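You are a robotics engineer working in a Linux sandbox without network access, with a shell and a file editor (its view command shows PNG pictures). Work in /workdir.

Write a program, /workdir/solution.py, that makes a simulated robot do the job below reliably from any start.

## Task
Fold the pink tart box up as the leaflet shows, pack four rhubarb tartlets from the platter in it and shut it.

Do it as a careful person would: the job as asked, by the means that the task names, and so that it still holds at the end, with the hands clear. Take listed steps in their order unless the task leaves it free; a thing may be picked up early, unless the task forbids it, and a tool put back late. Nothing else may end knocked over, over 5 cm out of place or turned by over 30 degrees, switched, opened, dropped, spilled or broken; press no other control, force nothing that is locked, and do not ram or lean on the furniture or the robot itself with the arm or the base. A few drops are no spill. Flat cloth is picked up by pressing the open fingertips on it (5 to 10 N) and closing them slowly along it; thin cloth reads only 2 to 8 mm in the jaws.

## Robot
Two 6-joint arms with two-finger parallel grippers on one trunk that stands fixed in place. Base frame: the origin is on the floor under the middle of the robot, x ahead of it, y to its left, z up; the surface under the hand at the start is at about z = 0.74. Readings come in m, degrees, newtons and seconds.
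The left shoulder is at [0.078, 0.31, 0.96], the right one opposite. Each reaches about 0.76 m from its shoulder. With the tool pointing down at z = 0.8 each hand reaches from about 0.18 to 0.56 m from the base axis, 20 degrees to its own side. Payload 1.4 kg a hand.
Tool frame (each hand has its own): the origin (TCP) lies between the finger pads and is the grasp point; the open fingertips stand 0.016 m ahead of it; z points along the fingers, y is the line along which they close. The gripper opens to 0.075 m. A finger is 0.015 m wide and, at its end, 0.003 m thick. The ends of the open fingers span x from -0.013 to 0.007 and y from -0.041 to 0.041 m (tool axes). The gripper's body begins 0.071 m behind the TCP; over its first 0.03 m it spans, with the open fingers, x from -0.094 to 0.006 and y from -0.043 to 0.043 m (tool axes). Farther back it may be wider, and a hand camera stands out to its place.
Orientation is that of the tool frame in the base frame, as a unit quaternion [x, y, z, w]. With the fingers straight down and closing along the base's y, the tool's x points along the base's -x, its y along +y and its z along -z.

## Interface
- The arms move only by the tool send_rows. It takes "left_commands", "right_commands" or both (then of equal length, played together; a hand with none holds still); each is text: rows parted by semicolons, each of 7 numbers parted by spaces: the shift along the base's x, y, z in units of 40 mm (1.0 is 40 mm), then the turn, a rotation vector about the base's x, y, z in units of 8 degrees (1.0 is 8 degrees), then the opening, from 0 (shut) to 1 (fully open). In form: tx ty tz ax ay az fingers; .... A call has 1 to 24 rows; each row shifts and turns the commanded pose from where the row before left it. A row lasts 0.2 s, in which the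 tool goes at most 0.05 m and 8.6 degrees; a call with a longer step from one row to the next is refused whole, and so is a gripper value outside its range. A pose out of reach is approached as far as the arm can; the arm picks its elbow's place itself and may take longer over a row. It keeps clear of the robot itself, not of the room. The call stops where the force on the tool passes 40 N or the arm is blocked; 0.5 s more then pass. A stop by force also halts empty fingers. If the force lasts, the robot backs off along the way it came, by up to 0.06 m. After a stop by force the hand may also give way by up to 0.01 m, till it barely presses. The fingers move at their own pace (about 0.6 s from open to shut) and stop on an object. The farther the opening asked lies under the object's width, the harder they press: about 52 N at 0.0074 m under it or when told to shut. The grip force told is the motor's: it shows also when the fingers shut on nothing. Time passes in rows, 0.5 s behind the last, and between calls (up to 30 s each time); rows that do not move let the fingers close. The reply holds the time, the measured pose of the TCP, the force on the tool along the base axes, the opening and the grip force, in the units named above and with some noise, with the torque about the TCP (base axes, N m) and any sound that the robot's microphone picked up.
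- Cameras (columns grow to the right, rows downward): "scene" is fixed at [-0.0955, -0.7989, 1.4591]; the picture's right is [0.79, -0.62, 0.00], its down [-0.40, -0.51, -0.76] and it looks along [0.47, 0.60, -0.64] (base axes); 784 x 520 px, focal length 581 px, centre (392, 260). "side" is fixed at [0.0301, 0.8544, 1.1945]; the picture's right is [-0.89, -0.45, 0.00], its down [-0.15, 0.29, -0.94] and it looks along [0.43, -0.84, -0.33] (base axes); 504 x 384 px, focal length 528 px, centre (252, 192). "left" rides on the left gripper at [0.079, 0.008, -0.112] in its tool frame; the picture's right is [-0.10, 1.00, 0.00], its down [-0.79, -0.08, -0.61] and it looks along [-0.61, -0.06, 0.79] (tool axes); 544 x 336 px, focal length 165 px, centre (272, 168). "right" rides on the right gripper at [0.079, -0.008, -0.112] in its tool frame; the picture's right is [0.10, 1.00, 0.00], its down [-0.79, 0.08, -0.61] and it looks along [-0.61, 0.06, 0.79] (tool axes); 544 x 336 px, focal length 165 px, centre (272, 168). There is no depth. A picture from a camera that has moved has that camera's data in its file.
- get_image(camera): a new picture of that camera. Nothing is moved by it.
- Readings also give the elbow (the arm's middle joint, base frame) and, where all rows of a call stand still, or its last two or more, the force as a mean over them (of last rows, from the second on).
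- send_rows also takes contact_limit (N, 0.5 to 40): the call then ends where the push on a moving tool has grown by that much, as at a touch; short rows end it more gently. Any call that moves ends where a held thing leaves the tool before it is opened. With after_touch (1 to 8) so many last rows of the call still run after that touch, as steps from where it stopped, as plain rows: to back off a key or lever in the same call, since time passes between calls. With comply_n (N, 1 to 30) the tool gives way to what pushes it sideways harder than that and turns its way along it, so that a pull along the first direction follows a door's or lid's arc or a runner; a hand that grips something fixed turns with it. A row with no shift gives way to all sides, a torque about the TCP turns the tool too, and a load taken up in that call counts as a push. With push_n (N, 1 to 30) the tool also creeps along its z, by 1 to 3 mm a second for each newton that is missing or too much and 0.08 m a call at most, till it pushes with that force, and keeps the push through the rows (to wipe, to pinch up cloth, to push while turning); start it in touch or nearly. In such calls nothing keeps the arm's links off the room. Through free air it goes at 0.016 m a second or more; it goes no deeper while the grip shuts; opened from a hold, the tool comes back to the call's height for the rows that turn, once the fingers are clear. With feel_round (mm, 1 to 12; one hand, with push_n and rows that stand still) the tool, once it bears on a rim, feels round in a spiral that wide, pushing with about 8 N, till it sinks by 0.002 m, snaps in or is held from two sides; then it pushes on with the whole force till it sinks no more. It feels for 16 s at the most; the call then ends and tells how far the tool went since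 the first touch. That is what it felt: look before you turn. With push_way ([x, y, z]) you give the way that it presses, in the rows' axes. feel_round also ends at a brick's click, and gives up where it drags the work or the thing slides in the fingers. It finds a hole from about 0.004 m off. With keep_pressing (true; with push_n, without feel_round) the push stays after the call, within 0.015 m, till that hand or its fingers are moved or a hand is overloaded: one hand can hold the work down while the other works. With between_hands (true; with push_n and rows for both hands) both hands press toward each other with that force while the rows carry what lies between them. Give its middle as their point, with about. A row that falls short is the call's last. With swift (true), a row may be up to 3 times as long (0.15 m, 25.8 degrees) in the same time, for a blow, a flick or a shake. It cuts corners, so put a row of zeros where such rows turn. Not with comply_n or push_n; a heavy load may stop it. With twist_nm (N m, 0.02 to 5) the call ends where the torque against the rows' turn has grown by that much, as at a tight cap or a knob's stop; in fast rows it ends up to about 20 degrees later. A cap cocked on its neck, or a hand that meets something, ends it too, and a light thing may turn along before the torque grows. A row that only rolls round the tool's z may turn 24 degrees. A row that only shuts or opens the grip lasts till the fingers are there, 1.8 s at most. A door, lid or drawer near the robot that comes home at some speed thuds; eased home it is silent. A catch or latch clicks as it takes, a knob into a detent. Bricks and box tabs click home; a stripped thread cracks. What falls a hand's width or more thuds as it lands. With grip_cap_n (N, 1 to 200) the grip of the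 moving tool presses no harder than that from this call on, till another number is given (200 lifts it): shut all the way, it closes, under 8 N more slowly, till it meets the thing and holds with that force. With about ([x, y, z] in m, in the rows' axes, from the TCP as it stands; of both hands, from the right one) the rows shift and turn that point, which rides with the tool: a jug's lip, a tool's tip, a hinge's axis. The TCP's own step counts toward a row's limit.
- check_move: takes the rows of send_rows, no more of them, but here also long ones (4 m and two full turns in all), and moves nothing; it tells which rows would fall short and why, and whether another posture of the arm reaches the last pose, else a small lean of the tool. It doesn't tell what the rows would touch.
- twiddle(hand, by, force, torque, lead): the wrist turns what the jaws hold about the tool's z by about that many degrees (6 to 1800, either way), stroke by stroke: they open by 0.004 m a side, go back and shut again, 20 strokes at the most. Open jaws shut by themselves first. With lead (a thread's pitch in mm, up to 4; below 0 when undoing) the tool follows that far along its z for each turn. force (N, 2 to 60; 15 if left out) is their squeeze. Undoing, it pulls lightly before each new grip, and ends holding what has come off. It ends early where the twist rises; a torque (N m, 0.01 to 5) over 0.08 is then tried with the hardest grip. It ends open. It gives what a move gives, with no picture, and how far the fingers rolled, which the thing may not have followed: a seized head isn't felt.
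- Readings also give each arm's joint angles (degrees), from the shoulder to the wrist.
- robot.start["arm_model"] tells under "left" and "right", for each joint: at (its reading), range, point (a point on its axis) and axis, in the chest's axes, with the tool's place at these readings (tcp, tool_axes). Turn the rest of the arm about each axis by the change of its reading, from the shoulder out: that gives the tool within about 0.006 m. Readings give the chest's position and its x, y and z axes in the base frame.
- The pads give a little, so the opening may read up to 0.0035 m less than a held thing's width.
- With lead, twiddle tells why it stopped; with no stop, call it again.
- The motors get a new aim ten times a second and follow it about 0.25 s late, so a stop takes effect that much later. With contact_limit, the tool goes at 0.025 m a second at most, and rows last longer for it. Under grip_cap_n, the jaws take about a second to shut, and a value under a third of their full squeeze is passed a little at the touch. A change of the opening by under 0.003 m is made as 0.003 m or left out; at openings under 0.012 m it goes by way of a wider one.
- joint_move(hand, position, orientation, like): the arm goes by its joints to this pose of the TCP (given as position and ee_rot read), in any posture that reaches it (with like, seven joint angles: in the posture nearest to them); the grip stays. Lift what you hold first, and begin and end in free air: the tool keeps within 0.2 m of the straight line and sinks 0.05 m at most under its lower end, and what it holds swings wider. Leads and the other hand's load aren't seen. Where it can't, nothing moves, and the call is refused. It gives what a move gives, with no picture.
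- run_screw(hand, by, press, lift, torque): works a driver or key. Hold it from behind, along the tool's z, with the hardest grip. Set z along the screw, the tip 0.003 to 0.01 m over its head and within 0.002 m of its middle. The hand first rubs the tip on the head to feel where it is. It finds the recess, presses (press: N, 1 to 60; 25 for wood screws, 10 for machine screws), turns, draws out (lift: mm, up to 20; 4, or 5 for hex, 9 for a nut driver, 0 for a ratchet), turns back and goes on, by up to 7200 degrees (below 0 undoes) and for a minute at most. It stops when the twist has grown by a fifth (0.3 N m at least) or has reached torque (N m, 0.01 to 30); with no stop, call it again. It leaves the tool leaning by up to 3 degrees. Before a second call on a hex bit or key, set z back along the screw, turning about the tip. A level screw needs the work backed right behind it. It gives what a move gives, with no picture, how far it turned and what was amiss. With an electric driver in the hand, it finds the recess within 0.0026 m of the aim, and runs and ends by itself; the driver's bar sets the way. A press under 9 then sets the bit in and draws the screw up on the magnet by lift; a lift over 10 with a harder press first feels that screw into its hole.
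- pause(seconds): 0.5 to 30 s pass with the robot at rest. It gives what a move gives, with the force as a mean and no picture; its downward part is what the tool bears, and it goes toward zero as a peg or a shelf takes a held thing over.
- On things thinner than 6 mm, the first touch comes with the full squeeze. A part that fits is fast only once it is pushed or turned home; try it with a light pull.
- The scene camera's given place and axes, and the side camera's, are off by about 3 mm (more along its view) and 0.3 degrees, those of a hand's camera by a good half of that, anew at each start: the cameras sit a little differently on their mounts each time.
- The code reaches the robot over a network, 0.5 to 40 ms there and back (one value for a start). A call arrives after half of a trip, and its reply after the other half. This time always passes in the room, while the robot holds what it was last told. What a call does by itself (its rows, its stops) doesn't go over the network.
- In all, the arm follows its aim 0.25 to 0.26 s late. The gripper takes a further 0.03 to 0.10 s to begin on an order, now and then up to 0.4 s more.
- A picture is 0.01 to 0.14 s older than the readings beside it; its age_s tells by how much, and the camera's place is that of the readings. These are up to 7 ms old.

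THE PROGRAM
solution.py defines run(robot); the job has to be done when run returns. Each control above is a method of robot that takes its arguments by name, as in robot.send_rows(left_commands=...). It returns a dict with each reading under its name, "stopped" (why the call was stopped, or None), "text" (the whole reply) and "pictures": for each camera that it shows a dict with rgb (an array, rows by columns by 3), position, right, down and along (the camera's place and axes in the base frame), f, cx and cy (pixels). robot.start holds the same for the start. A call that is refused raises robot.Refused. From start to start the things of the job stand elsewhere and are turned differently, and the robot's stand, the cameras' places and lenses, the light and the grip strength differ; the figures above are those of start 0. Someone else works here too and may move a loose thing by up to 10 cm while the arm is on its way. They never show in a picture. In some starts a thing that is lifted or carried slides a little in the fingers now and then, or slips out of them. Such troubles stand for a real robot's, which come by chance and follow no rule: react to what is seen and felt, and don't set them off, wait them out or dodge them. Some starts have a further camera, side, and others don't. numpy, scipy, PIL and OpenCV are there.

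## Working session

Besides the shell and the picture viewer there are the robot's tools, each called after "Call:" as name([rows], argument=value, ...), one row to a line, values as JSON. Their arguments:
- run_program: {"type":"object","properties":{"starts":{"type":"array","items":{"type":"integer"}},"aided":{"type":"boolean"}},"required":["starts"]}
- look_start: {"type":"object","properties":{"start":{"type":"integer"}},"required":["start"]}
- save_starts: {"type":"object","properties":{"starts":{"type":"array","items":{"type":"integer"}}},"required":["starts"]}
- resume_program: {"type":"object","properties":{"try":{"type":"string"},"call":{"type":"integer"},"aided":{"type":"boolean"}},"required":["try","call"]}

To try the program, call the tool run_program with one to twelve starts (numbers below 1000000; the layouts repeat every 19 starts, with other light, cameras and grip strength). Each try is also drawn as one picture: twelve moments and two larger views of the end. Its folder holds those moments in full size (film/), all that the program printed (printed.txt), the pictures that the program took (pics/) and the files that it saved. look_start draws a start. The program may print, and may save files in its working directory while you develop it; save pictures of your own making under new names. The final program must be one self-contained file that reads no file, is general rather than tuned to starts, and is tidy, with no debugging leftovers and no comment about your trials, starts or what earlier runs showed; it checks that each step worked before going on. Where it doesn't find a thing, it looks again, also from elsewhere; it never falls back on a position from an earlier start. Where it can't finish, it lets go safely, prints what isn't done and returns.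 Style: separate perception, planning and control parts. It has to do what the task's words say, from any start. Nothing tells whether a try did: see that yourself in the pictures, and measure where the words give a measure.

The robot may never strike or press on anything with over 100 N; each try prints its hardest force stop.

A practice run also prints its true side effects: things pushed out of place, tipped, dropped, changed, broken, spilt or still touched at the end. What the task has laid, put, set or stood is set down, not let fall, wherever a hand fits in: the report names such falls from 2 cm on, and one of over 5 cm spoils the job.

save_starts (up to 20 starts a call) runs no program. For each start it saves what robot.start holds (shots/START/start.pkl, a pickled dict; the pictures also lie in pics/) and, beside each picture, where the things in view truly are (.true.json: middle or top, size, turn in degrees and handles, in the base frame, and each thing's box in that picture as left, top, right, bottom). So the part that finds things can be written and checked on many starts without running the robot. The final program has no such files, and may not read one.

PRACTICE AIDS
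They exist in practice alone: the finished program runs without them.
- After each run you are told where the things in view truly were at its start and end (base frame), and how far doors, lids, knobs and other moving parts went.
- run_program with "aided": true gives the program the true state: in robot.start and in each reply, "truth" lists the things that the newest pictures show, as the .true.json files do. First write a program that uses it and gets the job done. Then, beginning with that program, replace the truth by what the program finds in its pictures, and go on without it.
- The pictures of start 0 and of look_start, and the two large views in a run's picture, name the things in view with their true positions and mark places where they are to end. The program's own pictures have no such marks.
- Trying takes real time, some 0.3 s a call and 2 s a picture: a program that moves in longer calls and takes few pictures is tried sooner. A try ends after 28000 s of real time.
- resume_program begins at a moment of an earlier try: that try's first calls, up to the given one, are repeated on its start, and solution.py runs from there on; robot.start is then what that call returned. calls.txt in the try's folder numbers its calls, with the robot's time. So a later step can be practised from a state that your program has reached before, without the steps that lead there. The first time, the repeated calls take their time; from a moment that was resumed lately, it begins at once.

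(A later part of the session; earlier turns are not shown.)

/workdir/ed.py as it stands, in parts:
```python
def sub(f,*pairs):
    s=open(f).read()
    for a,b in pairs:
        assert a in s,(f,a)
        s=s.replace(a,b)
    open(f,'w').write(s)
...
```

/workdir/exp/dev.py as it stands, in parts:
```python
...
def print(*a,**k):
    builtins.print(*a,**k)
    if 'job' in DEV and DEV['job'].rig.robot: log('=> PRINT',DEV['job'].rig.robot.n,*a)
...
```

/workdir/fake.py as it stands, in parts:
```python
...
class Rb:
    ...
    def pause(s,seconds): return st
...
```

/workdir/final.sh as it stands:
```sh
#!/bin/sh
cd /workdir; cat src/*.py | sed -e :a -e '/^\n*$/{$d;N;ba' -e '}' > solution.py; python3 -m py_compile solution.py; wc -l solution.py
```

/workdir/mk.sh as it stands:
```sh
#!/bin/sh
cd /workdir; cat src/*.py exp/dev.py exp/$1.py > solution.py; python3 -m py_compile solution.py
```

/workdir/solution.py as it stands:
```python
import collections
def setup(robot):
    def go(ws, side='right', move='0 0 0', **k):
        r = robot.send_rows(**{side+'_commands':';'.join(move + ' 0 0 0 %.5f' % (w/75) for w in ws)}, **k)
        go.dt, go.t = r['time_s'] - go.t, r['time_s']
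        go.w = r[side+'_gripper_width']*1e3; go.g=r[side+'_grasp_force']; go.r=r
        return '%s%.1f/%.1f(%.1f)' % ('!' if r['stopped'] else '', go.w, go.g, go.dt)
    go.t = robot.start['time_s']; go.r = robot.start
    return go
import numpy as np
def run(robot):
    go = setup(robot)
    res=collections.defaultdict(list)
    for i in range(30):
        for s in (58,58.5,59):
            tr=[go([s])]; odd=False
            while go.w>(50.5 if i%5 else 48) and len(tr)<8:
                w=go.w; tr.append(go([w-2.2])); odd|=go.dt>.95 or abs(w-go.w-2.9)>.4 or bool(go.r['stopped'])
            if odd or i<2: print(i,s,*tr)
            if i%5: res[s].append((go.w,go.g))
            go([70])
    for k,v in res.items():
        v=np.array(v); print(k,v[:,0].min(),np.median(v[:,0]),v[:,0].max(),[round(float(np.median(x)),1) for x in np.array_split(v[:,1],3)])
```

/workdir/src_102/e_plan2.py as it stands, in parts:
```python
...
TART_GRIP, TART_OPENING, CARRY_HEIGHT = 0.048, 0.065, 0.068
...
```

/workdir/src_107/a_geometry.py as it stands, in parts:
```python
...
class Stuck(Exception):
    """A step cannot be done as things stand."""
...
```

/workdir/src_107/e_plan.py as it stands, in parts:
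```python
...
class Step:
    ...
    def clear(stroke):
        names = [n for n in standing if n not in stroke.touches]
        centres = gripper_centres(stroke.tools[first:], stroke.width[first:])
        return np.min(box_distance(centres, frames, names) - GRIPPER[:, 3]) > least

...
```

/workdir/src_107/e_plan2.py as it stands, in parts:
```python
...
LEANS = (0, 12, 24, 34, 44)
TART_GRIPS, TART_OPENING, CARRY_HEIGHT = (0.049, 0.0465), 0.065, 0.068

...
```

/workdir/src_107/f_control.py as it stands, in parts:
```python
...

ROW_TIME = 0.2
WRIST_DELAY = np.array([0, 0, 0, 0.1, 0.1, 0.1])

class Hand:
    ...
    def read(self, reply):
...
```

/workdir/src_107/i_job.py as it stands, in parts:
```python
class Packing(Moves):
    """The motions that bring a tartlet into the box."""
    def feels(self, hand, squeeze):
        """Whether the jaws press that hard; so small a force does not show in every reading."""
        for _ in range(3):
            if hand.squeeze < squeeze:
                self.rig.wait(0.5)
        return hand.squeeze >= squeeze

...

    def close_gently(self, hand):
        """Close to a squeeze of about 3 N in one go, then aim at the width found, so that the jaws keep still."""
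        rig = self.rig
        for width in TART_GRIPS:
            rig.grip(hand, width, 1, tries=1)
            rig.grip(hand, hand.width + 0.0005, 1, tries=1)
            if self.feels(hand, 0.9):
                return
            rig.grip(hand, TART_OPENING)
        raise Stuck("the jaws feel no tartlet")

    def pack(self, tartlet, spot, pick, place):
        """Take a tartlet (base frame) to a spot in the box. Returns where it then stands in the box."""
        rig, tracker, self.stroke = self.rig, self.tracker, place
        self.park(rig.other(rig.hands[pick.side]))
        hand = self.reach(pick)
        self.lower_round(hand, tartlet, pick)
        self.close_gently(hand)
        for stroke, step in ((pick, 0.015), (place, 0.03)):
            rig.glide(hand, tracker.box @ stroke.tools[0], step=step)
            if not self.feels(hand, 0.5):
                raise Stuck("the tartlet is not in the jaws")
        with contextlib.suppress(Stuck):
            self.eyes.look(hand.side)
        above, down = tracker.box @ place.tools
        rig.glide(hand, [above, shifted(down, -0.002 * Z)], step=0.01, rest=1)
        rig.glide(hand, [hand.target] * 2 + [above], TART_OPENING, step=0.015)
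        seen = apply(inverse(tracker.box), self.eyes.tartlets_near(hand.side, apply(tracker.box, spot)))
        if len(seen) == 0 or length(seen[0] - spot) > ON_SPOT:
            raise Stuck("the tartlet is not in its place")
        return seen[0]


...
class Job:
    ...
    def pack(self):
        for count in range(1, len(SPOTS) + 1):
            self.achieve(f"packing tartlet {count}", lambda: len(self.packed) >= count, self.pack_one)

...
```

Call:
resume_program(try="108_start229", call=495)

```text
start 229: the program ran to its end; ended at 1358 s after 471 calls; force stops 0; side effects: tartlet broken; picture: runs/114_start229/film.png
truly, at the start (base frame, m): pink tart box middle [0.315, -0.185, 0.741], turned -179.0 degrees; rhubarb tartlet middle [0.262, 0.155, 0.76], turned 71.0 degrees; pink tart box inside top [0.315, -0.187, 0.743], turned -179.0 degrees; rhubarb tartlet middle [0.323, 0.227, 0.76], turned -3.0 degrees; rhubarb tartlet middle [0.39, 0.171, 0.76], turned -40.0 degrees; rhubarb tartlet middle [0.329, 0.099, 0.76], turned 34.0 degrees; platter middle [0.326, 0.163, 0.744], turned 140.0 degrees; pink tart box front wall middle [0.313, -0.068, 0.741], turned to -0.0 degrees (shut 90.0, open 0.0); pink tart box wall top middle [0.312, -0.04, 0.741], turned to -0.0 degrees (shut 90.0, open 0.0); pink tart box inner wall middle [0.311, -0.012, 0.741], turned to 0.0 degrees (shut 90.0, open 0.0); pink tart box right front ear middle [0.201, -0.07, 0.741], turned to -0.0 degrees (shut 90.0, open 0.0); pink tart box left front ear middle [0.424, -0.065, 0.741], turned to -0.0 degrees (shut 90.0, open 0.0); pink tart box right side middle [0.204, -0.187, 0.741], turned to 0.0 degrees (shut 90.0, open 0.0); pink tart box left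 side middle [0.427, -0.182, 0.741], turned to 0.0 degrees (shut 90.0, open 0.0); pink tart box back wall middle [0.318, -0.302, 0.741], turned to -0.0 degrees (shut 90.0, open 0.0); pink tart box right back ear middle [0.207, -0.304, 0.741], turned to 0.0 degrees (shut 90.0, open 0.0)
truly, at the end (base frame, m): pink tart box middle [0.398, -0.146, 0.741], turned -168.0 degrees; rhubarb tartlet middle [0.445, -0.179, 0.755], turned -85.0 degrees; pink tart box inside top [0.398, -0.148, 0.743], turned -168.0 degrees; rhubarb tartlet middle [0.323, 0.227, 0.76], turned -3.0 degrees; rhubarb tartlet middle [0.33, 0.098, 0.76], turned 38.0 degrees; rhubarb tartlet middle [0.262, 0.155, 0.76], turned 71.0 degrees; platter middle [0.326, 0.163, 0.744], turned 140.0 degrees; pink tart box front wall middle [0.379, -0.056, 0.767], turned to 89.4 degrees (shut 90.0, open 0.0); pink tart box wall top middle [0.379, -0.06, 0.792], turned to 87.8 degrees (shut 90.0, open 0.0); pink tart box inner wall middle [0.38, -0.063, 0.767], turned to 91.4 degrees (shut 90.0, open 0.0); pink tart box right side middle [0.313, -0.164, 0.767], turned to 89.5 degrees (shut 90.0, open 0.0); pink tart box left side middle [0.483, -0.128, 0.767], turned to 89.1 degrees (shut 90.0, open 0.0); pink tart box right back ear middle [0.359, -0.243, 0.767], turned to 93.1 degrees (shut 90.0, open 0.0); pink tart box left back ear middle [0.474, -0.219, 0.767], turned to 91.1 degrees (shut 90.0, open 0.0); gift crate middle [0.495, 0.57, 0.76], turned -90.0 degrees; pink tart box back wall middle [0.422, -0.255, 0.757], turned to 38.1 degrees (shut 90.0, open 0.0)
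truly, parts that move: pink tart box front wall turns from 90 (shut) to 0 (open) degrees: -0 at the start, -0 to 89.4 on the way, 89.4 at the end; pink tart box wall top turns from 90 (shut) to 0 (open) degrees: -0 at the start, -0 to 87.8 on the way, 87.8 at the end; pink tart box inner wall turns from 90 (shut) to 0 (open) degrees: 0 at the start, 0 to 91.4 on the way, 91.4 at the end; pink tart box right front ear turns from 90 (shut) to 0 (open) degrees: -0 at the start, -0 to -0 on the way, -0 at the end; pink tart box left front ear turns from 90 (shut) to 0 (open) degrees: -0 at the start, -0 to -0 on the way, -0 at the end; pink tart box right side turns from 90 (shut) to 0 (open) degrees: 0 at the start, 0 to 89.5 on the way, 89.5 at the end; pink tart box left side turns from 90 (shut) to 0 (open) degrees: 0 at the start, 0 to 89.1 on the way, 89.1 at the end; pink tart box back wall turns from 90 (shut) to 0 (open) degrees: -0 at the start, -0 to 38.1 on the way, 38.1 at the end
 46.1/2.2(0.9)
15 59 59.0/0.0(1.1) 56.0/0.0(1.2) 53.0/0.1(1.2) 49.9/0.0(1.2) 46.7/1.8(1.2)
16 58 57.8/0.0(0.9) 54.7/0.0(1.2) 51.7/0.2(1.3) 49.0/1.4(0.7)
16 58.5 58.9/0.1(1.0) 55.8/0.0(1.2) 53.0/0.0(1.2) 49.9/0.1(1.2)
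17 58 57.9/0.1(0.7) 54.9/0.0(0.7) 51.8/0.0(1.2) 49.1/0.3(1.2)
17 58.5 58.1/0.0(0.9) 55.0/0.2(0.7) 52.2/0.1(1.2) 49.4/1.5(0.7)
17 59 59.4/0.0(0.9) 56.3/0.0(0.7) 53.3/0.1(0.7) 50.2/0.0(1.2)
18 58 58.2/0.0(0.9) 55.4/0.0(1.2) 52.3/0.0(1.2) 49.4/1.5(1.2)
18 58.5 58.6/0.3(0.9) 55.5/0.1(1.2) 52.5/0.0(1.2) 49.8/1.5(1.2)
18 59 58.9/0.1(0.9) 55.8/0.3(1.2) 52.8/0.0(1.2) 49.9/1.1(1.2)
19 58 57.9/0.1(1.2) 54.9/0.0(1.2) 51.8/0.1(1.1) 49.0/0.6(1.2)
19 58.5 57.9/0.1(0.9) 55.0/0.1(1.2) 52.0/0.1(1.2) 49.3/1.6(1.2)
19 59 59.4/0.1(0.9) 56.3/0.1(1.2) 53.3/0.1(1.2) 50.2/0.1(0.7)
20 58 58.2/0.0(0.9) 55.4/0.1(0.7) 52.3/0.1(0.7) 49.4/0.7(0.7) !46.1/1.8(1.5)
20 58.5 57.9/0.0(0.9) 55.0/0.0(1.2) 52.0/0.0(1.2) 49.3/1.1(1.3) 45.4/1.4(0.9)
20 59 58.6/0.1(1.0) 55.5/0.0(1.2) 52.5/0.1(1.2) 49.8/1.0(1.2) 46.1/1.7(0.9)
21 58 57.9/0.2(0.9) 55.0/0.1(1.2) 52.0/0.0(0.7) 49.3/0.8(1.2)
21 58.5 58.2/0.0(0.7) 55.2/0.1(1.2) 52.2/0.2(1.2) 49.4/0.8(0.7)
22 58 58.4/0.1(0.9) 55.4/0.0(1.2) 52.5/0.0(1.2) 49.6/1.4(1.2)
22 58.5 58.6/0.0(0.9) 55.5/0.1(1.2) 52.5/0.1(1.2) 49.8/0.3(1.2)
22 59 58.6/0.0(0.9) 55.7/0.0(1.2) 52.6/0.2(1.2) 49.9/0.6(1.2)
23 58 57.9/0.0(0.9) 54.9/0.1(1.2) 51.8/0.1(1.2) 49.0/0.8(1.2)
23 58.5 58.1/0.0(1.0) 55.0/0.0(1.1) 52.2/0.1(1.3) 49.3/1.0(1.2)
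23 59 59.4/0.1(0.9) 56.3/0.2(0.7) 53.3/0.1(1.2) 50.2/0.0(1.2)
24 58 58.2/0.1(0.9) 55.4/0.2(0.7) 52.3/0.1(1.2) 49.4/0.6(0.7)
24 59 58.6/0.0(0.7) 55.7/0.1(0.7) 52.6/0.1(1.2) 49.8/1.7(0.7)
25 58 57.8/0.0(0.9) 54.7/0.0(1.2) 51.8/0.1(1.2) 49.1/1.1(1.2) 45.4/2.1(0.9)
25 58.5 58.4/0.2(0.9) 55.4/0.0(1.2) 52.5/0.2(1.2) 49.8/1.1(0.7) 46.9/0.8(0.9)
25 59 58.9/0.0(1.0) 55.8/0.0(1.1) 53.0/0.0(0.7) 49.9/0.4(1.2) 48.3/1.2(1.5) 44.6/2.5(0.9)
26 58 57.8/0.1(0.9) 54.7/0.0(1.2) 51.7/0.1(1.2) 49.0/0.9(1.2)
26 59 58.9/0.0(0.9) 55.8/0.1(1.2) 53.0/0.1(0.7) 49.9/0.1(0.7)
27 58.5 58.1/0.0(0.9) 55.0/0.0(1.2) 52.2/0.1(1.2) 49.3/0.8(1.2)
27 59 59.4/0.0(0.9) 56.3/0.0(1.2) 53.3/0.1(1.2) 50.2/0.1(1.2)
28 58 58.2/0.1(0.9) 55.4/0.1(1.2) 52.3/0.0(1.2) 49.4/1.0(1.2)
28 58.5 58.6/0.0(0.9) 55.5/0.2(1.2) 52.5/0.0(1.3) 49.8/1.3(0.7)
28 59 58.7/0.1(1.0) 55.7/0.1(1.2) 52.6/0.0(1.2) 49.9/0.8(0.7)
29 59 59.2/0.0(0.9) 56.2/0.0(1.2) 53.1/0.1(0.7) 50.2/0.1(0.7)
58 48.2 49.0 49.6 [2.3, 1.4, 0.9]
58.5 49.0 49.3 50.2 [1.8, 1.6, 0.9]
59 47.0 49.849999999999994 50.4 [1.8, 1.2, 0.1]
```

```bash
cd /workdir && head -42 runs/114_start229/printed.txt | cut -d' ' -f1,2,5- 
```

```text
0 58 52.2/0.9(1.2) 48.6/2.6(0.9) !45.4/5.1(0.8)
0 58.5 52.6/0.7(1.2) 49.1/2.3(0.9) 46.1/5.5(0.9)
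0 59 53.1/0.2(1.2) 49.4/1.4(0.9) 46.2/4.8(0.9)
1 58 52.5/0.5(1.2) 48.8/2.5(0.8)
1 58.5 53.0/0.9(1.2) 49.3/1.6(0.7)
1 59 53.3/0.7(0.7) 49.6/1.2(0.7)
2 58 51.8/0.1(0.7) 48.2/2.1(0.7)
2 58.5 52.3/0.1(0.7) !49.9/1.7(1.4)
2 59 53.1/0.9(1.2) 49.4/1.4(0.9)
3 58 52.5/1.1(1.1) 49.0/2.6(1.0)
3 58.5 53.0/0.5(1.2) 49.3/1.7(0.7)
3 59 53.4/0.8(0.7) 49.8/1.7(0.9)
4 58 51.8/0.2(0.7) 48.3/2.6(0.7)
4 58.5 52.5/0.2(0.7) !49.0/2.0(1.3)
4 59 53.1/0.2(1.2) 49.4/1.9(0.9)
5 58 52.8/1.9(1.3) 49.9/2.3(0.8) 46.7/2.9(0.8)
5 58.5 53.0/1.8(1.2) 49.4/2.0(0.7) 46.1/4.3(0.9)
5 59 53.4/2.5(0.7) 49.9/3.0(0.7) 46.6/4.2(0.9)
6 58 51.8/1.7(1.2) 49.4/2.1(1.3)
6 58.5 52.8/1.9(0.7) 49.1/2.6(0.9)
6 59 53.3/1.2(1.2) 49.8/2.0(0.9)
7 58 52.0/1.5(1.2) 48.5/1.9(0.9)
7 58.5 52.8/1.8(1.2) 49.3/1.7(0.9)
7 59 53.4/2.4(1.3) 49.8/2.4(0.8)
8 58 52.2/2.0(1.2) 49.3/1.6(0.9)
8 58.5 52.6/1.3(1.2) 49.0/1.8(0.7)
8 59 53.3/2.2(0.7) 49.6/1.4(0.7)
9 58 52.0/2.7(0.7) 48.3/2.5(0.7)
9 58.5 52.6/1.4(1.2) 49.0/2.2(0.9)
9 59 53.3/1.5(1.2) 49.6/1.9(0.9)
10 58 51.8/2.6(1.2) 48.3/2.4(0.9) !45.1/6.0(0.8)
10 58.5 52.5/1.5(1.2) 49.0/2.0(0.9) 45.8/4.4(0.9)
10 59 53.0/2.1(1.3) 49.3/1.8(0.9) 46.1/4.0(0.8)
11 58 52.3/1.9(0.7) 48.8/1.8(0.9)
11 58.5 53.0/1.8(1.2) 49.4/2.0(0.7)
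11 59 53.6/1.2(1.2) 49.8/1.3(0.7)
12 58 52.0/0.9(0.7) 49.0/0.7(1.4)
12 58.5 53.0/0.5(1.2) 49.3/1.8(0.9)
12 59 53.1/0.0(1.2) 50.6/1.9(1.2) 47.0/2.6(0.9)
13 58 52.2/1.1(1.2) 48.5/1.9(0.9)
13 58.5 52.8/1.6(1.2) 49.0/1.5(0.9)
13 59 53.0/0.0(0.8) 50.4/1.9(0.7)
```

```bash
cd /workdir && cat > /tmp/p.py <<'EOF'
from ed import *
s=open('src/i_job.py').read()
a=s.index('    def close_gently'); b=s.index('    def pack(self, tartlet')
s=s[:a]+'''    def close_gently(self, hand):
        """Close in the gripper's least steps to a squeeze of about 2 N.

        The order always stays a little over the width reached: jaws that stall wider than asked bite harder."""
        rig = self.rig
        rig.grip(hand, TART_GRIP + 3 * LEAST_STEP, 1, tries=1)
        for _ in range(6):
            rig.grip(hand, hand.width - 0.77 * LEAST_STEP, 1, tries=1)
            if hand.width < TART_GRIP + LEAST_STEP / 2:
                rig.grip(hand, hand.width + LEAST_STEP / 4, 1, tries=1)
                if self.feels(hand, 0.9):
                    return
            if hand.width < TART_GRIP - LEAST_STEP / 2:
                break
        rig.grip(hand, TART_OPENING)
        raise Stuck("the jaws feel no tartlet")

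'''+s[b:]
open('src/i_job.py','w').write(s)
sub('src/e_plan2.py',("TART_GRIPS, TART_OPENING, CARRY_HEIGHT = (0.049, 0.0465), 0.065, 0.068","TART_GRIP, TART_OPENING, CARRY_HEIGHT = 0.050, 0.065, 0.068"))
sub('src/f_control.py',("ROW_TIME = 0.2\n","ROW_TIME, LEAST_STEP = 0.2, 0.003\n"))
EOF
PYTHONPATH=. python3 /tmp/p.py
cat src/*.py > solution.py; cat >> solution.py <<'EOF'

def run(robot):
    class H: pass
    hand=H(); log=[]; T=[robot.start['time_s']]
    class R:
        def take(s,r):
            hand.width,hand.squeeze=r['right_gripper_width'],r['right_grasp_force']; log.append((hand.width*1e3,hand.squeeze,r['time_s']-T[0],bool(r['stopped']))); T[0]=r['time_s']
        def grip(s,h,w,rows=2,tries=3): s.take(robot.send_rows(right_commands=';'.join(['0 0 0 0 0 0 %.5f'%(w/.075)]*rows)))
        def wait(s,t): s.take(robot.pause(seconds=t))
    p=Packing.__new__(Packing); p.rig=R(); ends=[]
    for i in range(70):
        log.clear()
        try: p.close_gently(hand); ends.append('%.1f/%.1f'%log[-1][:2])
        except Stuck: ends.append('none')
        if any(l[3] or l[1]>3.5 or l[2]>1.35 for l in log): print(i,*['%s%.1f/%.1f(%.1f)'%('!'*l[3],*l[:3]) for l in log[2:]])
        p.rig.grip(hand,.075,1)
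    print(*ends)
EOF
grep -n "TART_GRIPS" src/*.py
```

```text
(no output)
```

Call:
resume_program(try="108_start229", call=495)

```text
start 229: the program ran to its end; ended at 1291 s after 424 calls; force stops 0; side effects: none; picture: runs/115_start229/film.png
truly, at the start (base frame, m): pink tart box middle [0.315, -0.185, 0.741], turned -179.0 degrees; rhubarb tartlet middle [0.262, 0.155, 0.76], turned 71.0 degrees; pink tart box inside top [0.315, -0.187, 0.743], turned -179.0 degrees; rhubarb tartlet middle [0.323, 0.227, 0.76], turned -3.0 degrees; rhubarb tartlet middle [0.39, 0.171, 0.76], turned -40.0 degrees; rhubarb tartlet middle [0.329, 0.099, 0.76], turned 34.0 degrees; platter middle [0.326, 0.163, 0.744], turned 140.0 degrees; pink tart box front wall middle [0.313, -0.068, 0.741], turned to -0.0 degrees (shut 90.0, open 0.0); pink tart box wall top middle [0.312, -0.04, 0.741], turned to -0.0 degrees (shut 90.0, open 0.0); pink tart box inner wall middle [0.311, -0.012, 0.741], turned to 0.0 degrees (shut 90.0, open 0.0); pink tart box right front ear middle [0.201, -0.07, 0.741], turned to -0.0 degrees (shut 90.0, open 0.0); pink tart box left front ear middle [0.424, -0.065, 0.741], turned to -0.0 degrees (shut 90.0, open 0.0); pink tart box right side middle [0.204, -0.187, 0.741], turned to 0.0 degrees (shut 90.0, open 0.0); pink tart box left side middle [0.427, -0.182, 0.741], turned to 0.0 degrees (shut 90.0, open 0.0); pink tart box back wall middle [0.318, -0.302, 0.741], turned to -0.0 degrees (shut 90.0, open 0.0); pink tart box right back ear middle [0.207, -0.304, 0.741], turned to 0.0 degrees (shut 90.0, open 0.0)
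truly, at the end (base frame, m): pink tart box middle [0.398, -0.146, 0.741], turned -168.0 degrees; rhubarb tartlet middle [0.445, -0.179, 0.755], turned -85.0 degrees; pink tart box inside top [0.398, -0.148, 0.743], turned -168.0 degrees; rhubarb tartlet middle [0.323, 0.227, 0.76], turned -3.0 degrees; rhubarb tartlet middle [0.33, 0.098, 0.76], turned 38.0 degrees; rhubarb tartlet middle [0.262, 0.155, 0.76], turned 71.0 degrees; platter middle [0.326, 0.163, 0.744], turned 140.0 degrees; pink tart box front wall middle [0.379, -0.056, 0.767], turned to 89.4 degrees (shut 90.0, open 0.0); pink tart box wall top middle [0.379, -0.06, 0.792], turned to 87.8 degrees (shut 90.0, open 0.0); pink tart box inner wall middle [0.38, -0.063, 0.767], turned to 91.4 degrees (shut 90.0, open 0.0); pink tart box right side middle [0.313, -0.164, 0.767], turned to 89.5 degrees (shut 90.0, open 0.0); pink tart box left side middle [0.483, -0.128, 0.767], turned to 89.1 degrees (shut 90.0, open 0.0); pink tart box right back ear middle [0.359, -0.243, 0.767], turned to 93.1 degrees (shut 90.0, open 0.0); pink tart box left back ear middle [0.474, -0.219, 0.767], turned to 91.1 degrees (shut 90.0, open 0.0); pink tart box back wall middle [0.422, -0.255, 0.757], turned to 38.1 degrees (shut 90.0, open 0.0); gift crate middle [0.495, 0.57, 0.76], turned -90.0 degrees
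truly, parts that move: pink tart box front wall turns from 90 (shut) to 0 (open) degrees: -0 at the start, -0 to 89.4 on the way, 89.4 at the end; pink tart box wall top turns from 90 (shut) to 0 (open) degrees: -0 at the start, -0 to 87.8 on the way, 87.8 at the end; pink tart box inner wall turns from 90 (shut) to 0 (open) degrees: 0 at the start, 0 to 91.4 on the way, 91.4 at the end; pink tart box right front ear turns from 90 (shut) to 0 (open) degrees: -0 at the start, -0 to -0 on the way, -0 at the end; pink tart box left front ear turns from 90 (shut) to 0 (open) degrees: -0 at the start, -0 to -0 on the way, -0 at the end; pink tart box right side turns from 90 (shut) to 0 (open) degrees: 0 at the start, 0 to 89.5 on the way, 89.5 at the end; pink tart box left side turns from 90 (shut) to 0 (open) degrees: 0 at the start, 0 to 89.1 on the way, 89.1 at the end; pink tart box back wall turns from 90 (shut) to 0 (open) degrees: -0 at the start, -0 to 38.1 on the way, 38.1 at the end
53 53.1/1.3(1.2) 51.5/3.0(1.4) 50.2/2.1(1.5)
55 53.1/2.7(0.7) 50.7/2.0(1.4) 50.9/2.3(0.7)
57 53.0/1.8(1.2) 51.5/3.1(1.4) 50.2/2.7(1.3)
67 53.3/1.8(1.2) 51.7/2.4(1.4) !50.9/7.1(0.8) 53.0/0.5(1.3) 51.8/0.0(1.0) 51.7/0.1(1.0) 52.2/1.8(1.0)
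49.4/1.9 49.4/2.6 49.4/2.3 49.4/2.7 49.4/1.7 49.4/2.3 49.4/2.1 49.4/2.5 49.4/2.3 49.4/2.4 49.4/1.9 49.4/2.2 49.4/1.9 49.4/1.6 49.4/2.1 49.4/2.2 49.4/2.5 49.3/2.7 49.8/1.7 51.0/2.3 49.8/2.4 49.4/2.4 49.8/2.4 49.6/2.5 49.4/2.4 49.8/2.5 49.6/1.9 49.4/2.0 49.8/2.4 49.6/2.8 49.4/2.9 49.8/2.4 49.6/2.7 49.4/2.1 49.9/2.5 49.8/2.2 49.4/2.6 49.8/2.4 49.6/2.4 49.4/2.4 49.8/2.1 49.0/2.5 49.8/2.5 49.8/1.8 49.4/2.5 49.4/2.7 49.8/2.3 49.6/2.4 49.4/2.9 49.8/2.4 49.6/2.9 49.4/2.3 49.8/2.0 50.2/2.1 49.8/2.4 50.9/2.3 49.6/2.1 50.2/2.7 49.8/2.3 49.4/3.1 49.3/2.3 49.8/2.5 49.4/2.6 49.8/2.8 49.4/2.1 49.8/2.5 49.4/2.1 52.2/1.8 49.8/2.5 49.4/2.3
```

```bash
cd /workdir && ./mk.sh e40 && (timeout 300 python3 fake.py 3 2>&1 | tail -3); ./final.sh && cp solution.py solution_116.py && cp -r src src_116
```

```text
DONE shut
S 3 cpu 58 sim 761 moves 6
2624 solution.py
```

Call:
run_program(starts=[240,241,242,243,244,245,246,247,248,249,250,251])

```text
start 240: the program ran to its end; ended at 1088 s after 576 calls; force stops 0; side effects: none; picture: runs/116_start240/film.png
truly, at the start (base frame, m): pink tart box middle [0.481, -0.307, 0.741], turned 173.0 degrees; rhubarb tartlet middle [0.453, 0.078, 0.76], turned -16.0 degrees; pink tart box inside top [0.481, -0.308, 0.743], turned 173.0 degrees; rhubarb tartlet middle [0.342, 0.013, 0.76], turned 95.0 degrees; rhubarb tartlet middle [0.368, 0.103, 0.76], turned 21.0 degrees; rhubarb tartlet middle [0.426, -0.012, 0.76], turned 58.0 degrees; pink tart box right side middle [0.37, -0.293, 0.741], turned to 0.0 degrees (shut 90.0, open 0.0); pink tart box right front ear middle [0.384, -0.177, 0.741], turned to -0.0 degrees (shut 90.0, open 0.0); gift crate middle [0.595, 0.47, 0.76], turned -90.0 degrees; pink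 tart box right back ear middle [0.356, -0.409, 0.741], turned to 0.0 degrees (shut 90.0, open 0.0); pink tart box front wall middle [0.495, -0.191, 0.741], turned to -0.0 degrees (shut 90.0, open 0.0); pink tart box wall top middle [0.498, -0.163, 0.741], turned to -0.0 degrees (shut 90.0, open 0.0); pink tart box inner wall middle [0.502, -0.135, 0.741], turned to 0.0 degrees (shut 90.0, open 0.0); pink tart box back wall middle [0.467, -0.423, 0.741], turned to -0.0 degrees (shut 90.0, open 0.0); pink tart box left side middle [0.592, -0.32, 0.741], turned to 0.0 degrees (shut 90.0, open 0.0); pink tart box left front ear middle [0.606, -0.204, 0.741], turned to -0.0 degrees (shut 90.0, open 0.0)
truly, at the end (base frame, m): pink tart box middle [0.387, -0.204, 0.741], turned -161.0 degrees; pink tart box inside top [0.388, -0.206, 0.743], turned -161.0 degrees; pink tart box right lid wing middle [0.311, -0.235, 0.769], turned to 89.7 degrees (shut 90.0, open 0.0); pink tart box right side middle [0.305, -0.232, 0.767], turned to 89.6 degrees (shut 90.0, open 0.0); pink tart box back wall middle [0.417, -0.292, 0.767], turned to 87.6 degrees (shut 90.0, open 0.0); pink tart box lid middle [0.39, -0.211, 0.788], turned to 94.6 degrees (shut 90.0, open 0.0); pink tart box left back ear middle [0.471, -0.269, 0.767], turned to 89.6 degrees (shut 90.0, open 0.0); pink tart box wall top middle [0.359, -0.12, 0.792], turned to 87.2 degrees (shut 90.0, open 0.0); pink tart box left lid wing middle [0.466, -0.182, 0.769], turned to 90.4 degrees (shut 90.0, open 0.0); pink tart box lid flap middle [0.362, -0.128, 0.764], turned to 85.2 degrees (shut 90.0, open 0.0); pink tart box inner wall middle [0.36, -0.124, 0.767], turned to 91.9 degrees (shut 90.0, open 0.0); pink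 tart box left side middle [0.469, -0.177, 0.767], turned to 89.6 degrees (shut 90.0, open 0.0); pink tart box front wall middle [0.358, -0.117, 0.767], turned to 89.4 degrees (shut 90.0, open 0.0); gift crate middle [0.595, 0.47, 0.76], turned -90.0 degrees; platter middle [0.397, 0.046, 0.744], turned 164.0 degrees
truly, parts that move: pink tart box right side turns from 90 (shut) to 0 (open) degrees: 0 at the start, 0 to 132.8 on the way, 89.6 at the end; pink tart box right front ear turns from 90 (shut) to 0 (open) degrees: -0 at the start, -0.7 to 157.3 on the way, 89.6 at the end; pink tart box right back ear turns from 90 (shut) to 0 (open) degrees: 0 at the start, -0.2 to 158.2 on the way, 89.6 at the end; pink tart box front wall turns from 90 (shut) to 0 (open) degrees: -0 at the start, -2.6 to 90.6 on the way, 89.4 at the end; pink tart box wall top turns from 90 (shut) to 0 (open) degrees: -0 at the start, -1.8 to 87.7 on the way, 87.2 at the end; pink tart box inner wall turns from 90 (shut) to 0 (open) degrees: 0 at the start, 0 to 138.8 on the way, 91.9 at the end; pink tart box back wall turns from 90 (shut) to 0 (open) degrees: -0 at the start, -1.7 to 90.5 on the way, 87.6 at the end; pink tart box left side turns from 90 (shut) to 0 (open) degrees: 0 at the start, 0 to 132.3 on the way, 89.6 at the end
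The box is folded, packed and shut.

start 241: the program ran to its end; ended at 1110 s after 562 calls; force stops 0; side effects: none; picture: runs/116_start241/film.png
truly, at the start (base frame, m): pink tart box middle [0.372, -0.057, 0.741], turned 167.0 degrees; rhubarb tartlet middle [0.413, 0.36, 0.76], turned -4.0 degrees; pink tart box inside top [0.372, -0.058, 0.743], turned 167.0 degrees; rhubarb tartlet middle [0.417, 0.232, 0.76], turned 33.0 degrees; rhubarb tartlet middle [0.351, 0.29, 0.76], turned 70.0 degrees; rhubarb tartlet middle [0.479, 0.302, 0.76], turned -41.0 degrees; pink tart box right side middle [0.263, -0.032, 0.741], turned to 0.0 degrees (shut 90.0, open 0.0); pink tart box right front ear middle [0.289, 0.082, 0.741], turned to -0.0 degrees (shut 90.0, open 0.0); platter middle [0.415, 0.296, 0.744], turned 139.0 degrees; pink tart box front wall middle [0.398, 0.057, 0.741], turned to -0.0 degrees (shut 90.0, open 0.0); pink tart box wall top middle [0.404, 0.085, 0.741], turned to -0.0 degrees (shut 90.0, open 0.0); pink tart box inner wall middle [0.41, 0.112, 0.741], turned to 0.0 degrees (shut 90.0, open 0.0); pink tart box right back ear middle [0.238, -0.146, 0.741], turned to 0.0 degrees (shut 90.0, open 0.0); pink tart box back wall middle [0.346, -0.171, 0.741], turned to -0.0 degrees (shut 90.0, open 0.0); pink tart box left side middle [0.481, -0.081, 0.741], turned to 0.0 degrees (shut 90.0, open 0.0); pink tart box left front ear middle [0.507, 0.033, 0.741], turned to -0.0 degrees (shut 90.0, open 0.0)
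truly, at the end (base frame, m): pink tart box middle [0.42, -0.09, 0.741], turned -168.0 degrees; pink tart box inside top [0.42, -0.092, 0.743], turned -168.0 degrees; platter middle [0.415, 0.296, 0.744], turned 139.0 degrees; pink tart box right back ear middle [0.38, -0.188, 0.767], turned to 90.1 degrees (shut 90.0, open 0.0); pink tart box back wall middle [0.438, -0.181, 0.767], turned to 88.0 degrees (shut 90.0, open 0.0); pink tart box right lid wing middle [0.341, -0.11, 0.769], turned to 91.7 degrees (shut 90.0, open 0.0); pink tart box right side middle [0.335, -0.107, 0.767], turned to 89.6 degrees (shut 90.0, open 0.0); pink tart box lid middle [0.421, -0.097, 0.788], turned to 94.1 degrees (shut 90.0, open 0.0); gift crate middle [0.495, 0.67, 0.76], turned -90.0 degrees
truly, parts that move: pink tart box right side turns from 90 (shut) to 0 (open) degrees: 0 at the start, 0 to 132.4 on the way, 89.6 at the end; pink tart box right front ear turns from 90 (shut) to 0 (open) degrees: -0 at the start, -0.8 to 158.9 on the way, 89.6 at the end; pink tart box front wall turns from 90 (shut) to 0 (open) degrees: -0 at the start, -2.3 to 90.7 on the way, 89.4 at the end; pink tart box wall top turns from 90 (shut) to 0 (open) degrees: -0 at the start, -0.8 to 87.6 on the way, 87.3 at the end; pink tart box inner wall turns from 90 (shut) to 0 (open) degrees: 0 at the start, -0.1 to 137.8 on the way, 91.8 at the end; pink tart box right back ear turns from 90 (shut) to 0 (open) degrees: 0 at the start, -1.2 to 159 on the way, 90.1 at the end; pink tart box back wall turns from 90 (shut) to 0 (open) degrees: -0 at the start, -2 to 90.6 on the way, 88 at the end; pink tart box left side turns from 90 (shut) to 0 (open) degrees: 0 at the start, 0 to 133.9 on the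 way, 89.6 at the end
The box is folded, packed and shut.

start 242: the program ran to its end; ended at 1019 s after 551 calls; force stops 0; side effects: none; picture: runs/116_start242/film.png
truly, at the start (base frame, m): pink tart box middle [0.362, -0.175, 0.741], turned 149.0 degrees; rhubarb tartlet middle [0.434, 0.24, 0.76], turned 11.0 degrees; pink tart box inside top [0.361, -0.176, 0.743], turned 149.0 degrees; rhubarb tartlet middle [0.526, 0.224, 0.76], turned -63.0 degrees; rhubarb tartlet middle [0.511, 0.137, 0.76], turned -100.0 degrees; rhubarb tartlet middle [0.419, 0.153, 0.76], turned -26.0 degrees; pink tart box right side middle [0.266, -0.118, 0.741], turned to 0.0 degrees (shut 90.0, open 0.0); pink tart box right front ear middle [0.326, -0.017, 0.741], turned to -0.0 degrees (shut 90.0, open 0.0); pink tart box front wall middle [0.421, -0.074, 0.741], turned to -0.0 degrees (shut 90.0, open 0.0); pink tart box right back ear middle [0.207, -0.218, 0.741], turned to 0.0 degrees (shut 90.0, open 0.0); pink tart box wall top middle [0.436, -0.05, 0.741], turned to -0.0 degrees (shut 90.0, open 0.0); platter middle [0.472, 0.189, 0.744], turned 80.0 degrees; pink tart box inner wall middle [0.45, -0.026, 0.741], turned to 0.0 degrees (shut 90.0, open 0.0); pink tart box back wall middle [0.303, -0.275, 0.741], turned to -0.0 degrees (shut 90.0, open 0.0); pink tart box left side middle [0.458, -0.232, 0.741], turned to -0.0 degrees (shut 90.0, open 0.0); pink tart box left front ear middle [0.518, -0.131, 0.741], turned to -0.0 degrees (shut 90.0, open 0.0)
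truly, at the end (base frame, m): pink tart box middle [0.378, -0.152, 0.741], turned -172.0 degrees; pink tart box inside top [0.378, -0.154, 0.743], turned -172.0 degrees; pink tart box right back ear middle [0.332, -0.248, 0.767], turned to 89.7 degrees (shut 90.0, open 0.0); pink tart box back wall middle [0.391, -0.244, 0.767], turned to 87.8 degrees (shut 90.0, open 0.0); pink tart box right lid wing middle [0.298, -0.168, 0.769], turned to 92.3 degrees (shut 90.0, open 0.0); pink tart box right side middle [0.292, -0.164, 0.767], turned to 89.6 degrees (shut 90.0, open 0.0); pink tart box lid middle [0.379, -0.159, 0.788], turned to 94.4 degrees (shut 90.0, open 0.0); platter middle [0.472, 0.189, 0.744], turned 80.0 degrees; pink tart box left lid wing middle [0.459, -0.145, 0.769], turned to 92.1 degrees (shut 90.0, open 0.0); pink tart box left side middle [0.464, -0.14, 0.767], turned to 89.6 degrees (shut 90.0, open 0.0); pink tart box wall top middle [0.366, -0.065, 0.792], turned to 88.3 degrees (shut 90.0, open 0.0); gift crate middle [0.545, 0.57, 0.76], turned -90.0 degrees; pink tart box lid flap middle [0.367, -0.073, 0.764], turned to 85.4 degrees (shut 90.0, open 0.0); pink tart box inner wall middle [0.366, -0.069, 0.767], turned to 90.9 degrees (shut 90.0, open 0.0); pink tart box front wall middle [0.365, -0.061, 0.767], turned to 89.4 degrees (shut 90.0, open 0.0)
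truly, parts that move: pink tart box right side turns from 90 (shut) to 0 (open) degrees: 0 at the start, 0 to 132.1 on the way, 89.6 at the end; pink tart box right front ear turns from 90 (shut) to 0 (open) degrees: -0 at the start, -0.2 to 159 on the way, 89.6 at the end; pink tart box front wall turns from 90 (shut) to 0 (open) degrees: -0 at the start, -3.8 to 90.7 on the way, 89.4 at the end; pink tart box right back ear turns from 90 (shut) to 0 (open) degrees: 0 at the start, -1.3 to 158.8 on the way, 89.7 at the end; pink tart box wall top turns from 90 (shut) to 0 (open) degrees: -0 at the start, -1.7 to 88.6 on the way, 88.3 at the end; pink tart box inner wall turns from 90 (shut) to 0 (open) degrees: 0 at the start, 0 to 137 on the way, 90.9 at the end; pink tart box back wall turns from 90 (shut) to 0 (open) degrees: -0 at the start, -1.8 to 90.5 on the way, 87.8 at the end; pink tart box left side turns from 90 (shut) to 0 (open) degrees: -0 at the start, -0 to 134.3 on the way, 89.6 at the end
folding the inner panel: the jaws are empty
The box is folded, packed and shut.

start 243: the program ran to its end; ended at 1187 s after 655 calls; force stops 2, the hardest at 40 N; side effects: none; picture: runs/116_start243/film.png
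truly, at the start (base frame, m): pink tart box middle [0.35, -0.138, 0.741], turned 176.0 degrees; rhubarb tartlet middle [0.497, 0.259, 0.76], turned -78.0 degrees; pink tart box inside top [0.35, -0.14, 0.743], turned 176.0 degrees; rhubarb tartlet middle [0.395, 0.18, 0.76], turned 171.0 degrees; rhubarb tartlet middle [0.482, 0.166, 0.76], turned -152.0 degrees; rhubarb tartlet middle [0.41, 0.273, 0.76], turned -115.0 degrees; pink tart box right front ear middle [0.247, -0.014, 0.741], turned to -0.0 degrees (shut 90.0, open 0.0); pink tart box front wall middle [0.358, -0.022, 0.741], turned to -0.0 degrees (shut 90.0, open 0.0); pink tart box wall top middle [0.36, 0.006, 0.741], turned to -0.0 degrees (shut 90.0, open 0.0); pink tart box inner wall middle [0.362, 0.034, 0.741], turned to 0.0 degrees (shut 90.0, open 0.0); pink tart box right side middle [0.239, -0.131, 0.741], turned to 0.0 degrees (shut 90.0, open 0.0); pink tart box left front ear middle [0.47, -0.029, 0.741], turned to -0.0 degrees (shut 90.0, open 0.0); pink tart box right back ear middle [0.231, -0.247, 0.741], turned to 0.0 degrees (shut 90.0, open 0.0); pink tart box left side middle [0.462, -0.146, 0.741], turned to 0.0 degrees (shut 90.0, open 0.0); pink tart box back wall middle [0.342, -0.255, 0.741], turned to -0.0 degrees (shut 90.0, open 0.0); platter middle [0.446, 0.219, 0.744], turned -9.0 degrees
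truly, at the end (base frame, m): pink tart box middle [0.402, -0.123, 0.741], turned -169.0 degrees; pink tart box inside top [0.402, -0.125, 0.743], turned -169.0 degrees; pink tart box right back ear middle [0.362, -0.221, 0.767], turned to 89.4 degrees (shut 90.0, open 0.0); pink tart box back wall middle [0.42, -0.214, 0.767], turned to 87.7 degrees (shut 90.0, open 0.0); pink tart box right lid wing middle [0.324, -0.143, 0.769], turned to 94.2 degrees (shut 90.0, open 0.0); pink tart box right side middle [0.317, -0.14, 0.767], turned to 89.6 degrees (shut 90.0, open 0.0); platter middle [0.446, 0.219, 0.744], turned -9.0 degrees; pink tart box lid middle [0.403, -0.13, 0.788], turned to 94.5 degrees (shut 90.0, open 0.0); gift crate middle [0.545, 0.62, 0.76], turned -90.0 degrees; pink tart box left side middle [0.487, -0.106, 0.767], turned to 89.6 degrees (shut 90.0, open 0.0); pink tart box wall top middle [0.384, -0.036, 0.792], turned to 88.4 degrees (shut 90.0, open 0.0); pink tart box lid flap middle [0.386, -0.044, 0.764], turned to 85.2 degrees (shut 90.0, open 0.0); pink tart box inner wall middle [0.385, -0.04, 0.767], turned to 90.8 degrees (shut 90.0, open 0.0); pink tart box front wall middle [0.384, -0.033, 0.767], turned to 89.4 degrees (shut 90.0, open 0.0)
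truly, parts that move: pink tart box right front ear turns from 90 (shut) to 0 (open) degrees: -0 at the start, -0.8 to 158.3 on the way, 89.6 at the end; pink tart box front wall turns from 90 (shut) to 0 (open) degrees: -0 at the start, -1.9 to 91 on the way, 89.4 at the end; pink tart box wall top turns from 90 (shut) to 0 (open) degrees: -0 at the start, -0.1 to 89.8 on the way, 88.4 at the end; pink tart box inner wall turns from 90 (shut) to 0 (open) degrees: 0 at the start, -0.2 to 136.1 on the way, 90.8 at the end; pink tart box right side turns from 90 (shut) to 0 (open) degrees: 0 at the start, 0 to 131.3 on the way, 89.6 at the end; pink tart box left front ear turns from 90 (shut) to 0 (open) degrees: -0 at the start, -0 to 157.8 on the way, 89.6 at the end; pink tart box right back ear turns from 90 (shut) to 0 (open) degrees: 0 at the start, -0.4 to 157.4 on the way, 89.4 at the end; pink tart box left side turns from 90 (shut) to 0 (open) degrees: 0 at the start, 0 to 131.5 on the way, 89.6 at the end
folding the near panel: the squeeze was stopped
folding the far wing panel: the squeeze was stopped
folding the flap panel: the jaws are empty
packing tartlet 3: the jaws feel no tartlet
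The box is folded, packed and shut.

start 244: the program ran to its end; ended at 1121 s after 630 calls; force stops 3, the hardest at 40 N; side effects: none; picture: runs/116_start244/film.png
truly, at the start (base frame, m): pink tart box middle [0.365, -0.046, 0.741], turned -169.0 degrees; rhubarb tartlet middle [0.386, 0.232, 0.76], turned -79.0 degrees; pink tart box inside top [0.365, -0.047, 0.743], turned -169.0 degrees; rhubarb tartlet middle [0.37, 0.319, 0.76], turned -42.0 degrees; rhubarb tartlet middle [0.294, 0.215, 0.76], turned -5.0 degrees; rhubarb tartlet middle [0.278, 0.302, 0.76], turned 32.0 degrees; pink tart box right front ear middle [0.233, 0.049, 0.741], turned to -0.0 degrees (shut 90.0, open 0.0); pink tart box right side middle [0.255, -0.066, 0.741], turned to 0.0 degrees (shut 90.0, open 0.0); platter middle [0.332, 0.267, 0.744], turned 101.0 degrees; pink tart box front wall middle [0.343, 0.069, 0.741], turned to -0.0 degrees (shut 90.0, open 0.0); pink tart box wall top middle [0.338, 0.097, 0.741], turned to -0.0 degrees (shut 90.0, open 0.0); pink tart box inner wall middle [0.333, 0.124, 0.741], turned to 0.0 degrees (shut 90.0, open 0.0); pink tart box right back ear middle [0.276, -0.18, 0.741], turned to 0.0 degrees (shut 90.0, open 0.0); pink tart box left front ear middle [0.453, 0.09, 0.741], turned to -0.0 degrees (shut 90.0, open 0.0); pink tart box back wall middle [0.386, -0.161, 0.741], turned to -0.0 degrees (shut 90.0, open 0.0); pink tart box left side middle [0.474, -0.025, 0.741], turned to 0.0 degrees (shut 90.0, open 0.0)
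truly, at the end (base frame, m): pink tart box middle [0.355, -0.103, 0.741], turned -171.0 degrees; pink tart box inside top [0.355, -0.104, 0.743], turned -171.0 degrees; platter middle [0.332, 0.267, 0.744], turned 101.0 degrees; pink tart box right back ear middle [0.311, -0.199, 0.767], turned to 89.5 degrees (shut 90.0, open 0.0); pink tart box back wall middle [0.37, -0.194, 0.767], turned to 87.6 degrees (shut 90.0, open 0.0); pink tart box right lid wing middle [0.276, -0.12, 0.77], turned to 92.4 degrees (shut 90.0, open 0.0); pink tart box right side middle [0.27, -0.116, 0.767], turned to 89.4 degrees (shut 90.0, open 0.0); pink tart box lid middle [0.356, -0.11, 0.79], turned to 93.6 degrees (shut 90.0, open 0.0); pink tart box left side middle [0.441, -0.089, 0.767], turned to 89.4 degrees (shut 90.0, open 0.0); pink tart box wall top middle [0.341, -0.015, 0.792], turned to 88.5 degrees (shut 90.0, open 0.0); pink tart box lid flap middle [0.342, -0.023, 0.767], turned to 86.2 degrees (shut 90.0, open 0.0); gift crate middle [0.545, 0.67, 0.76], turned -90.0 degrees; pink tart box inner wall middle [0.342, -0.019, 0.767], turned to 90.6 degrees (shut 90.0, open 0.0)
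truly, parts that move: pink tart box right front ear turns from 90 (shut) to 0 (open) degrees: -0 at the start, -0.2 to 157.6 on the way, 89.6 at the end; pink tart box right side turns from 90 (shut) to 0 (open) degrees: 0 at the start, 0 to 134.3 on the way, 89.4 at the end; pink tart box front wall turns from 90 (shut) to 0 (open) degrees: -0 at the start, -3.1 to 90.7 on the way, 89.4 at the end; pink tart box wall top turns from 90 (shut) to 0 (open) degrees: -0 at the start, -0.1 to 89.7 on the way, 88.5 at the end; pink tart box inner wall turns from 90 (shut) to 0 (open) degrees: 0 at the start, -0.9 to 129.4 on the way, 90.6 at the end; pink tart box right back ear turns from 90 (shut) to 0 (open) degrees: 0 at the start, -0.2 to 158 on the way, 89.5 at the end; pink tart box left front ear turns from 90 (shut) to 0 (open) degrees: -0 at the start, -0.1 to 129.2 on the way, 89.6 at the end; pink tart box back wall turns from 90 (shut) to 0 (open) degrees: -0 at the start, -1.9 to 90.5 on the way, 87.6 at the end
folding the far panel: the squeeze was stopped
folding the near panel: the squeeze was stopped
folding the near panel: the squeeze was stopped
packing tartlet 1: the tartlet is not where it was
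The box is folded, packed and shut.

start 245: the program ran to its end; ended at 1087 s after 584 calls; force stops 2, the hardest at 40 N; side effects: none; picture: runs/116_start245/film.png
truly, at the start (base frame, m): pink tart box middle [0.358, -0.273, 0.741], turned 168.0 degrees; rhubarb tartlet middle [0.445, 0.079, 0.76], turned 148.0 degrees; pink tart box inside top [0.357, -0.275, 0.743], turned 168.0 degrees; rhubarb tartlet middle [0.33, 0.021, 0.76], turned 111.0 degrees; rhubarb tartlet middle [0.355, 0.105, 0.76], turned 74.0 degrees; rhubarb tartlet middle [0.42, -0.006, 0.76], turned -175.0 degrees; pink tart box right side middle [0.248, -0.251, 0.741], turned to 0.0 degrees (shut 90.0, open 0.0); pink tart box front wall middle [0.381, -0.159, 0.741], turned to -0.0 degrees (shut 90.0, open 0.0); pink tart box right front ear middle [0.272, -0.136, 0.741], turned to -0.0 degrees (shut 90.0, open 0.0); pink tart box back wall middle [0.334, -0.388, 0.741], turned to -0.0 degrees (shut 90.0, open 0.0); pink tart box right back ear middle [0.225, -0.364, 0.741], turned to 0.0 degrees (shut 90.0, open 0.0); pink tart box wall top middle [0.387, -0.131, 0.741], turned to -0.0 degrees (shut 90.0, open 0.0); pink tart box left side middle [0.467, -0.296, 0.741], turned to 0.0 degrees (shut 90.0, open 0.0); pink tart box inner wall middle [0.393, -0.104, 0.741], turned to 0.0 degrees (shut 90.0, open 0.0); pink tart box left front ear middle [0.491, -0.181, 0.741], turned to -0.0 degrees (shut 90.0, open 0.0); pink tart box left back ear middle [0.443, -0.41, 0.741], turned to 0.0 degrees (shut 90.0, open 0.0)
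truly, at the end (base frame, m): pink tart box middle [0.404, -0.185, 0.741], turned -154.0 degrees; pink tart box inside top [0.404, -0.186, 0.743], turned -154.0 degrees; pink tart box right lid wing middle [0.332, -0.225, 0.769], turned to 89.6 degrees (shut 90.0, open 0.0); pink tart box right side middle [0.326, -0.223, 0.767], turned to 89.6 degrees (shut 90.0, open 0.0); pink tart box back wall middle [0.444, -0.268, 0.767], turned to 87.6 degrees (shut 90.0, open 0.0); pink tart box lid middle [0.407, -0.191, 0.788], turned to 94.5 degrees (shut 90.0, open 0.0); pink tart box left back ear middle [0.495, -0.239, 0.767], turned to 89.6 degrees (shut 90.0, open 0.0); pink tart box wall top middle [0.365, -0.105, 0.792], turned to 88.3 degrees (shut 90.0, open 0.0); gift crate middle [0.545, 0.47, 0.76], turned -90.0 degrees; pink tart box lid flap middle [0.369, -0.113, 0.764], turned to 85.2 degrees (shut 90.0, open 0.0); pink tart box inner wall middle [0.367, -0.109, 0.767], turned to 90.9 degrees (shut 90.0, open 0.0); pink tart box front wall middle [0.364, -0.102, 0.767], turned to 89.4 degrees (shut 90.0, open 0.0); pink tart box left lid wing middle [0.479, -0.154, 0.769], turned to 91.9 degrees (shut 90.0, open 0.0); pink tart box left side middle [0.482, -0.147, 0.767], turned to 89.6 degrees (shut 90.0, open 0.0); platter middle [0.387, 0.05, 0.744], turned -106.0 degrees
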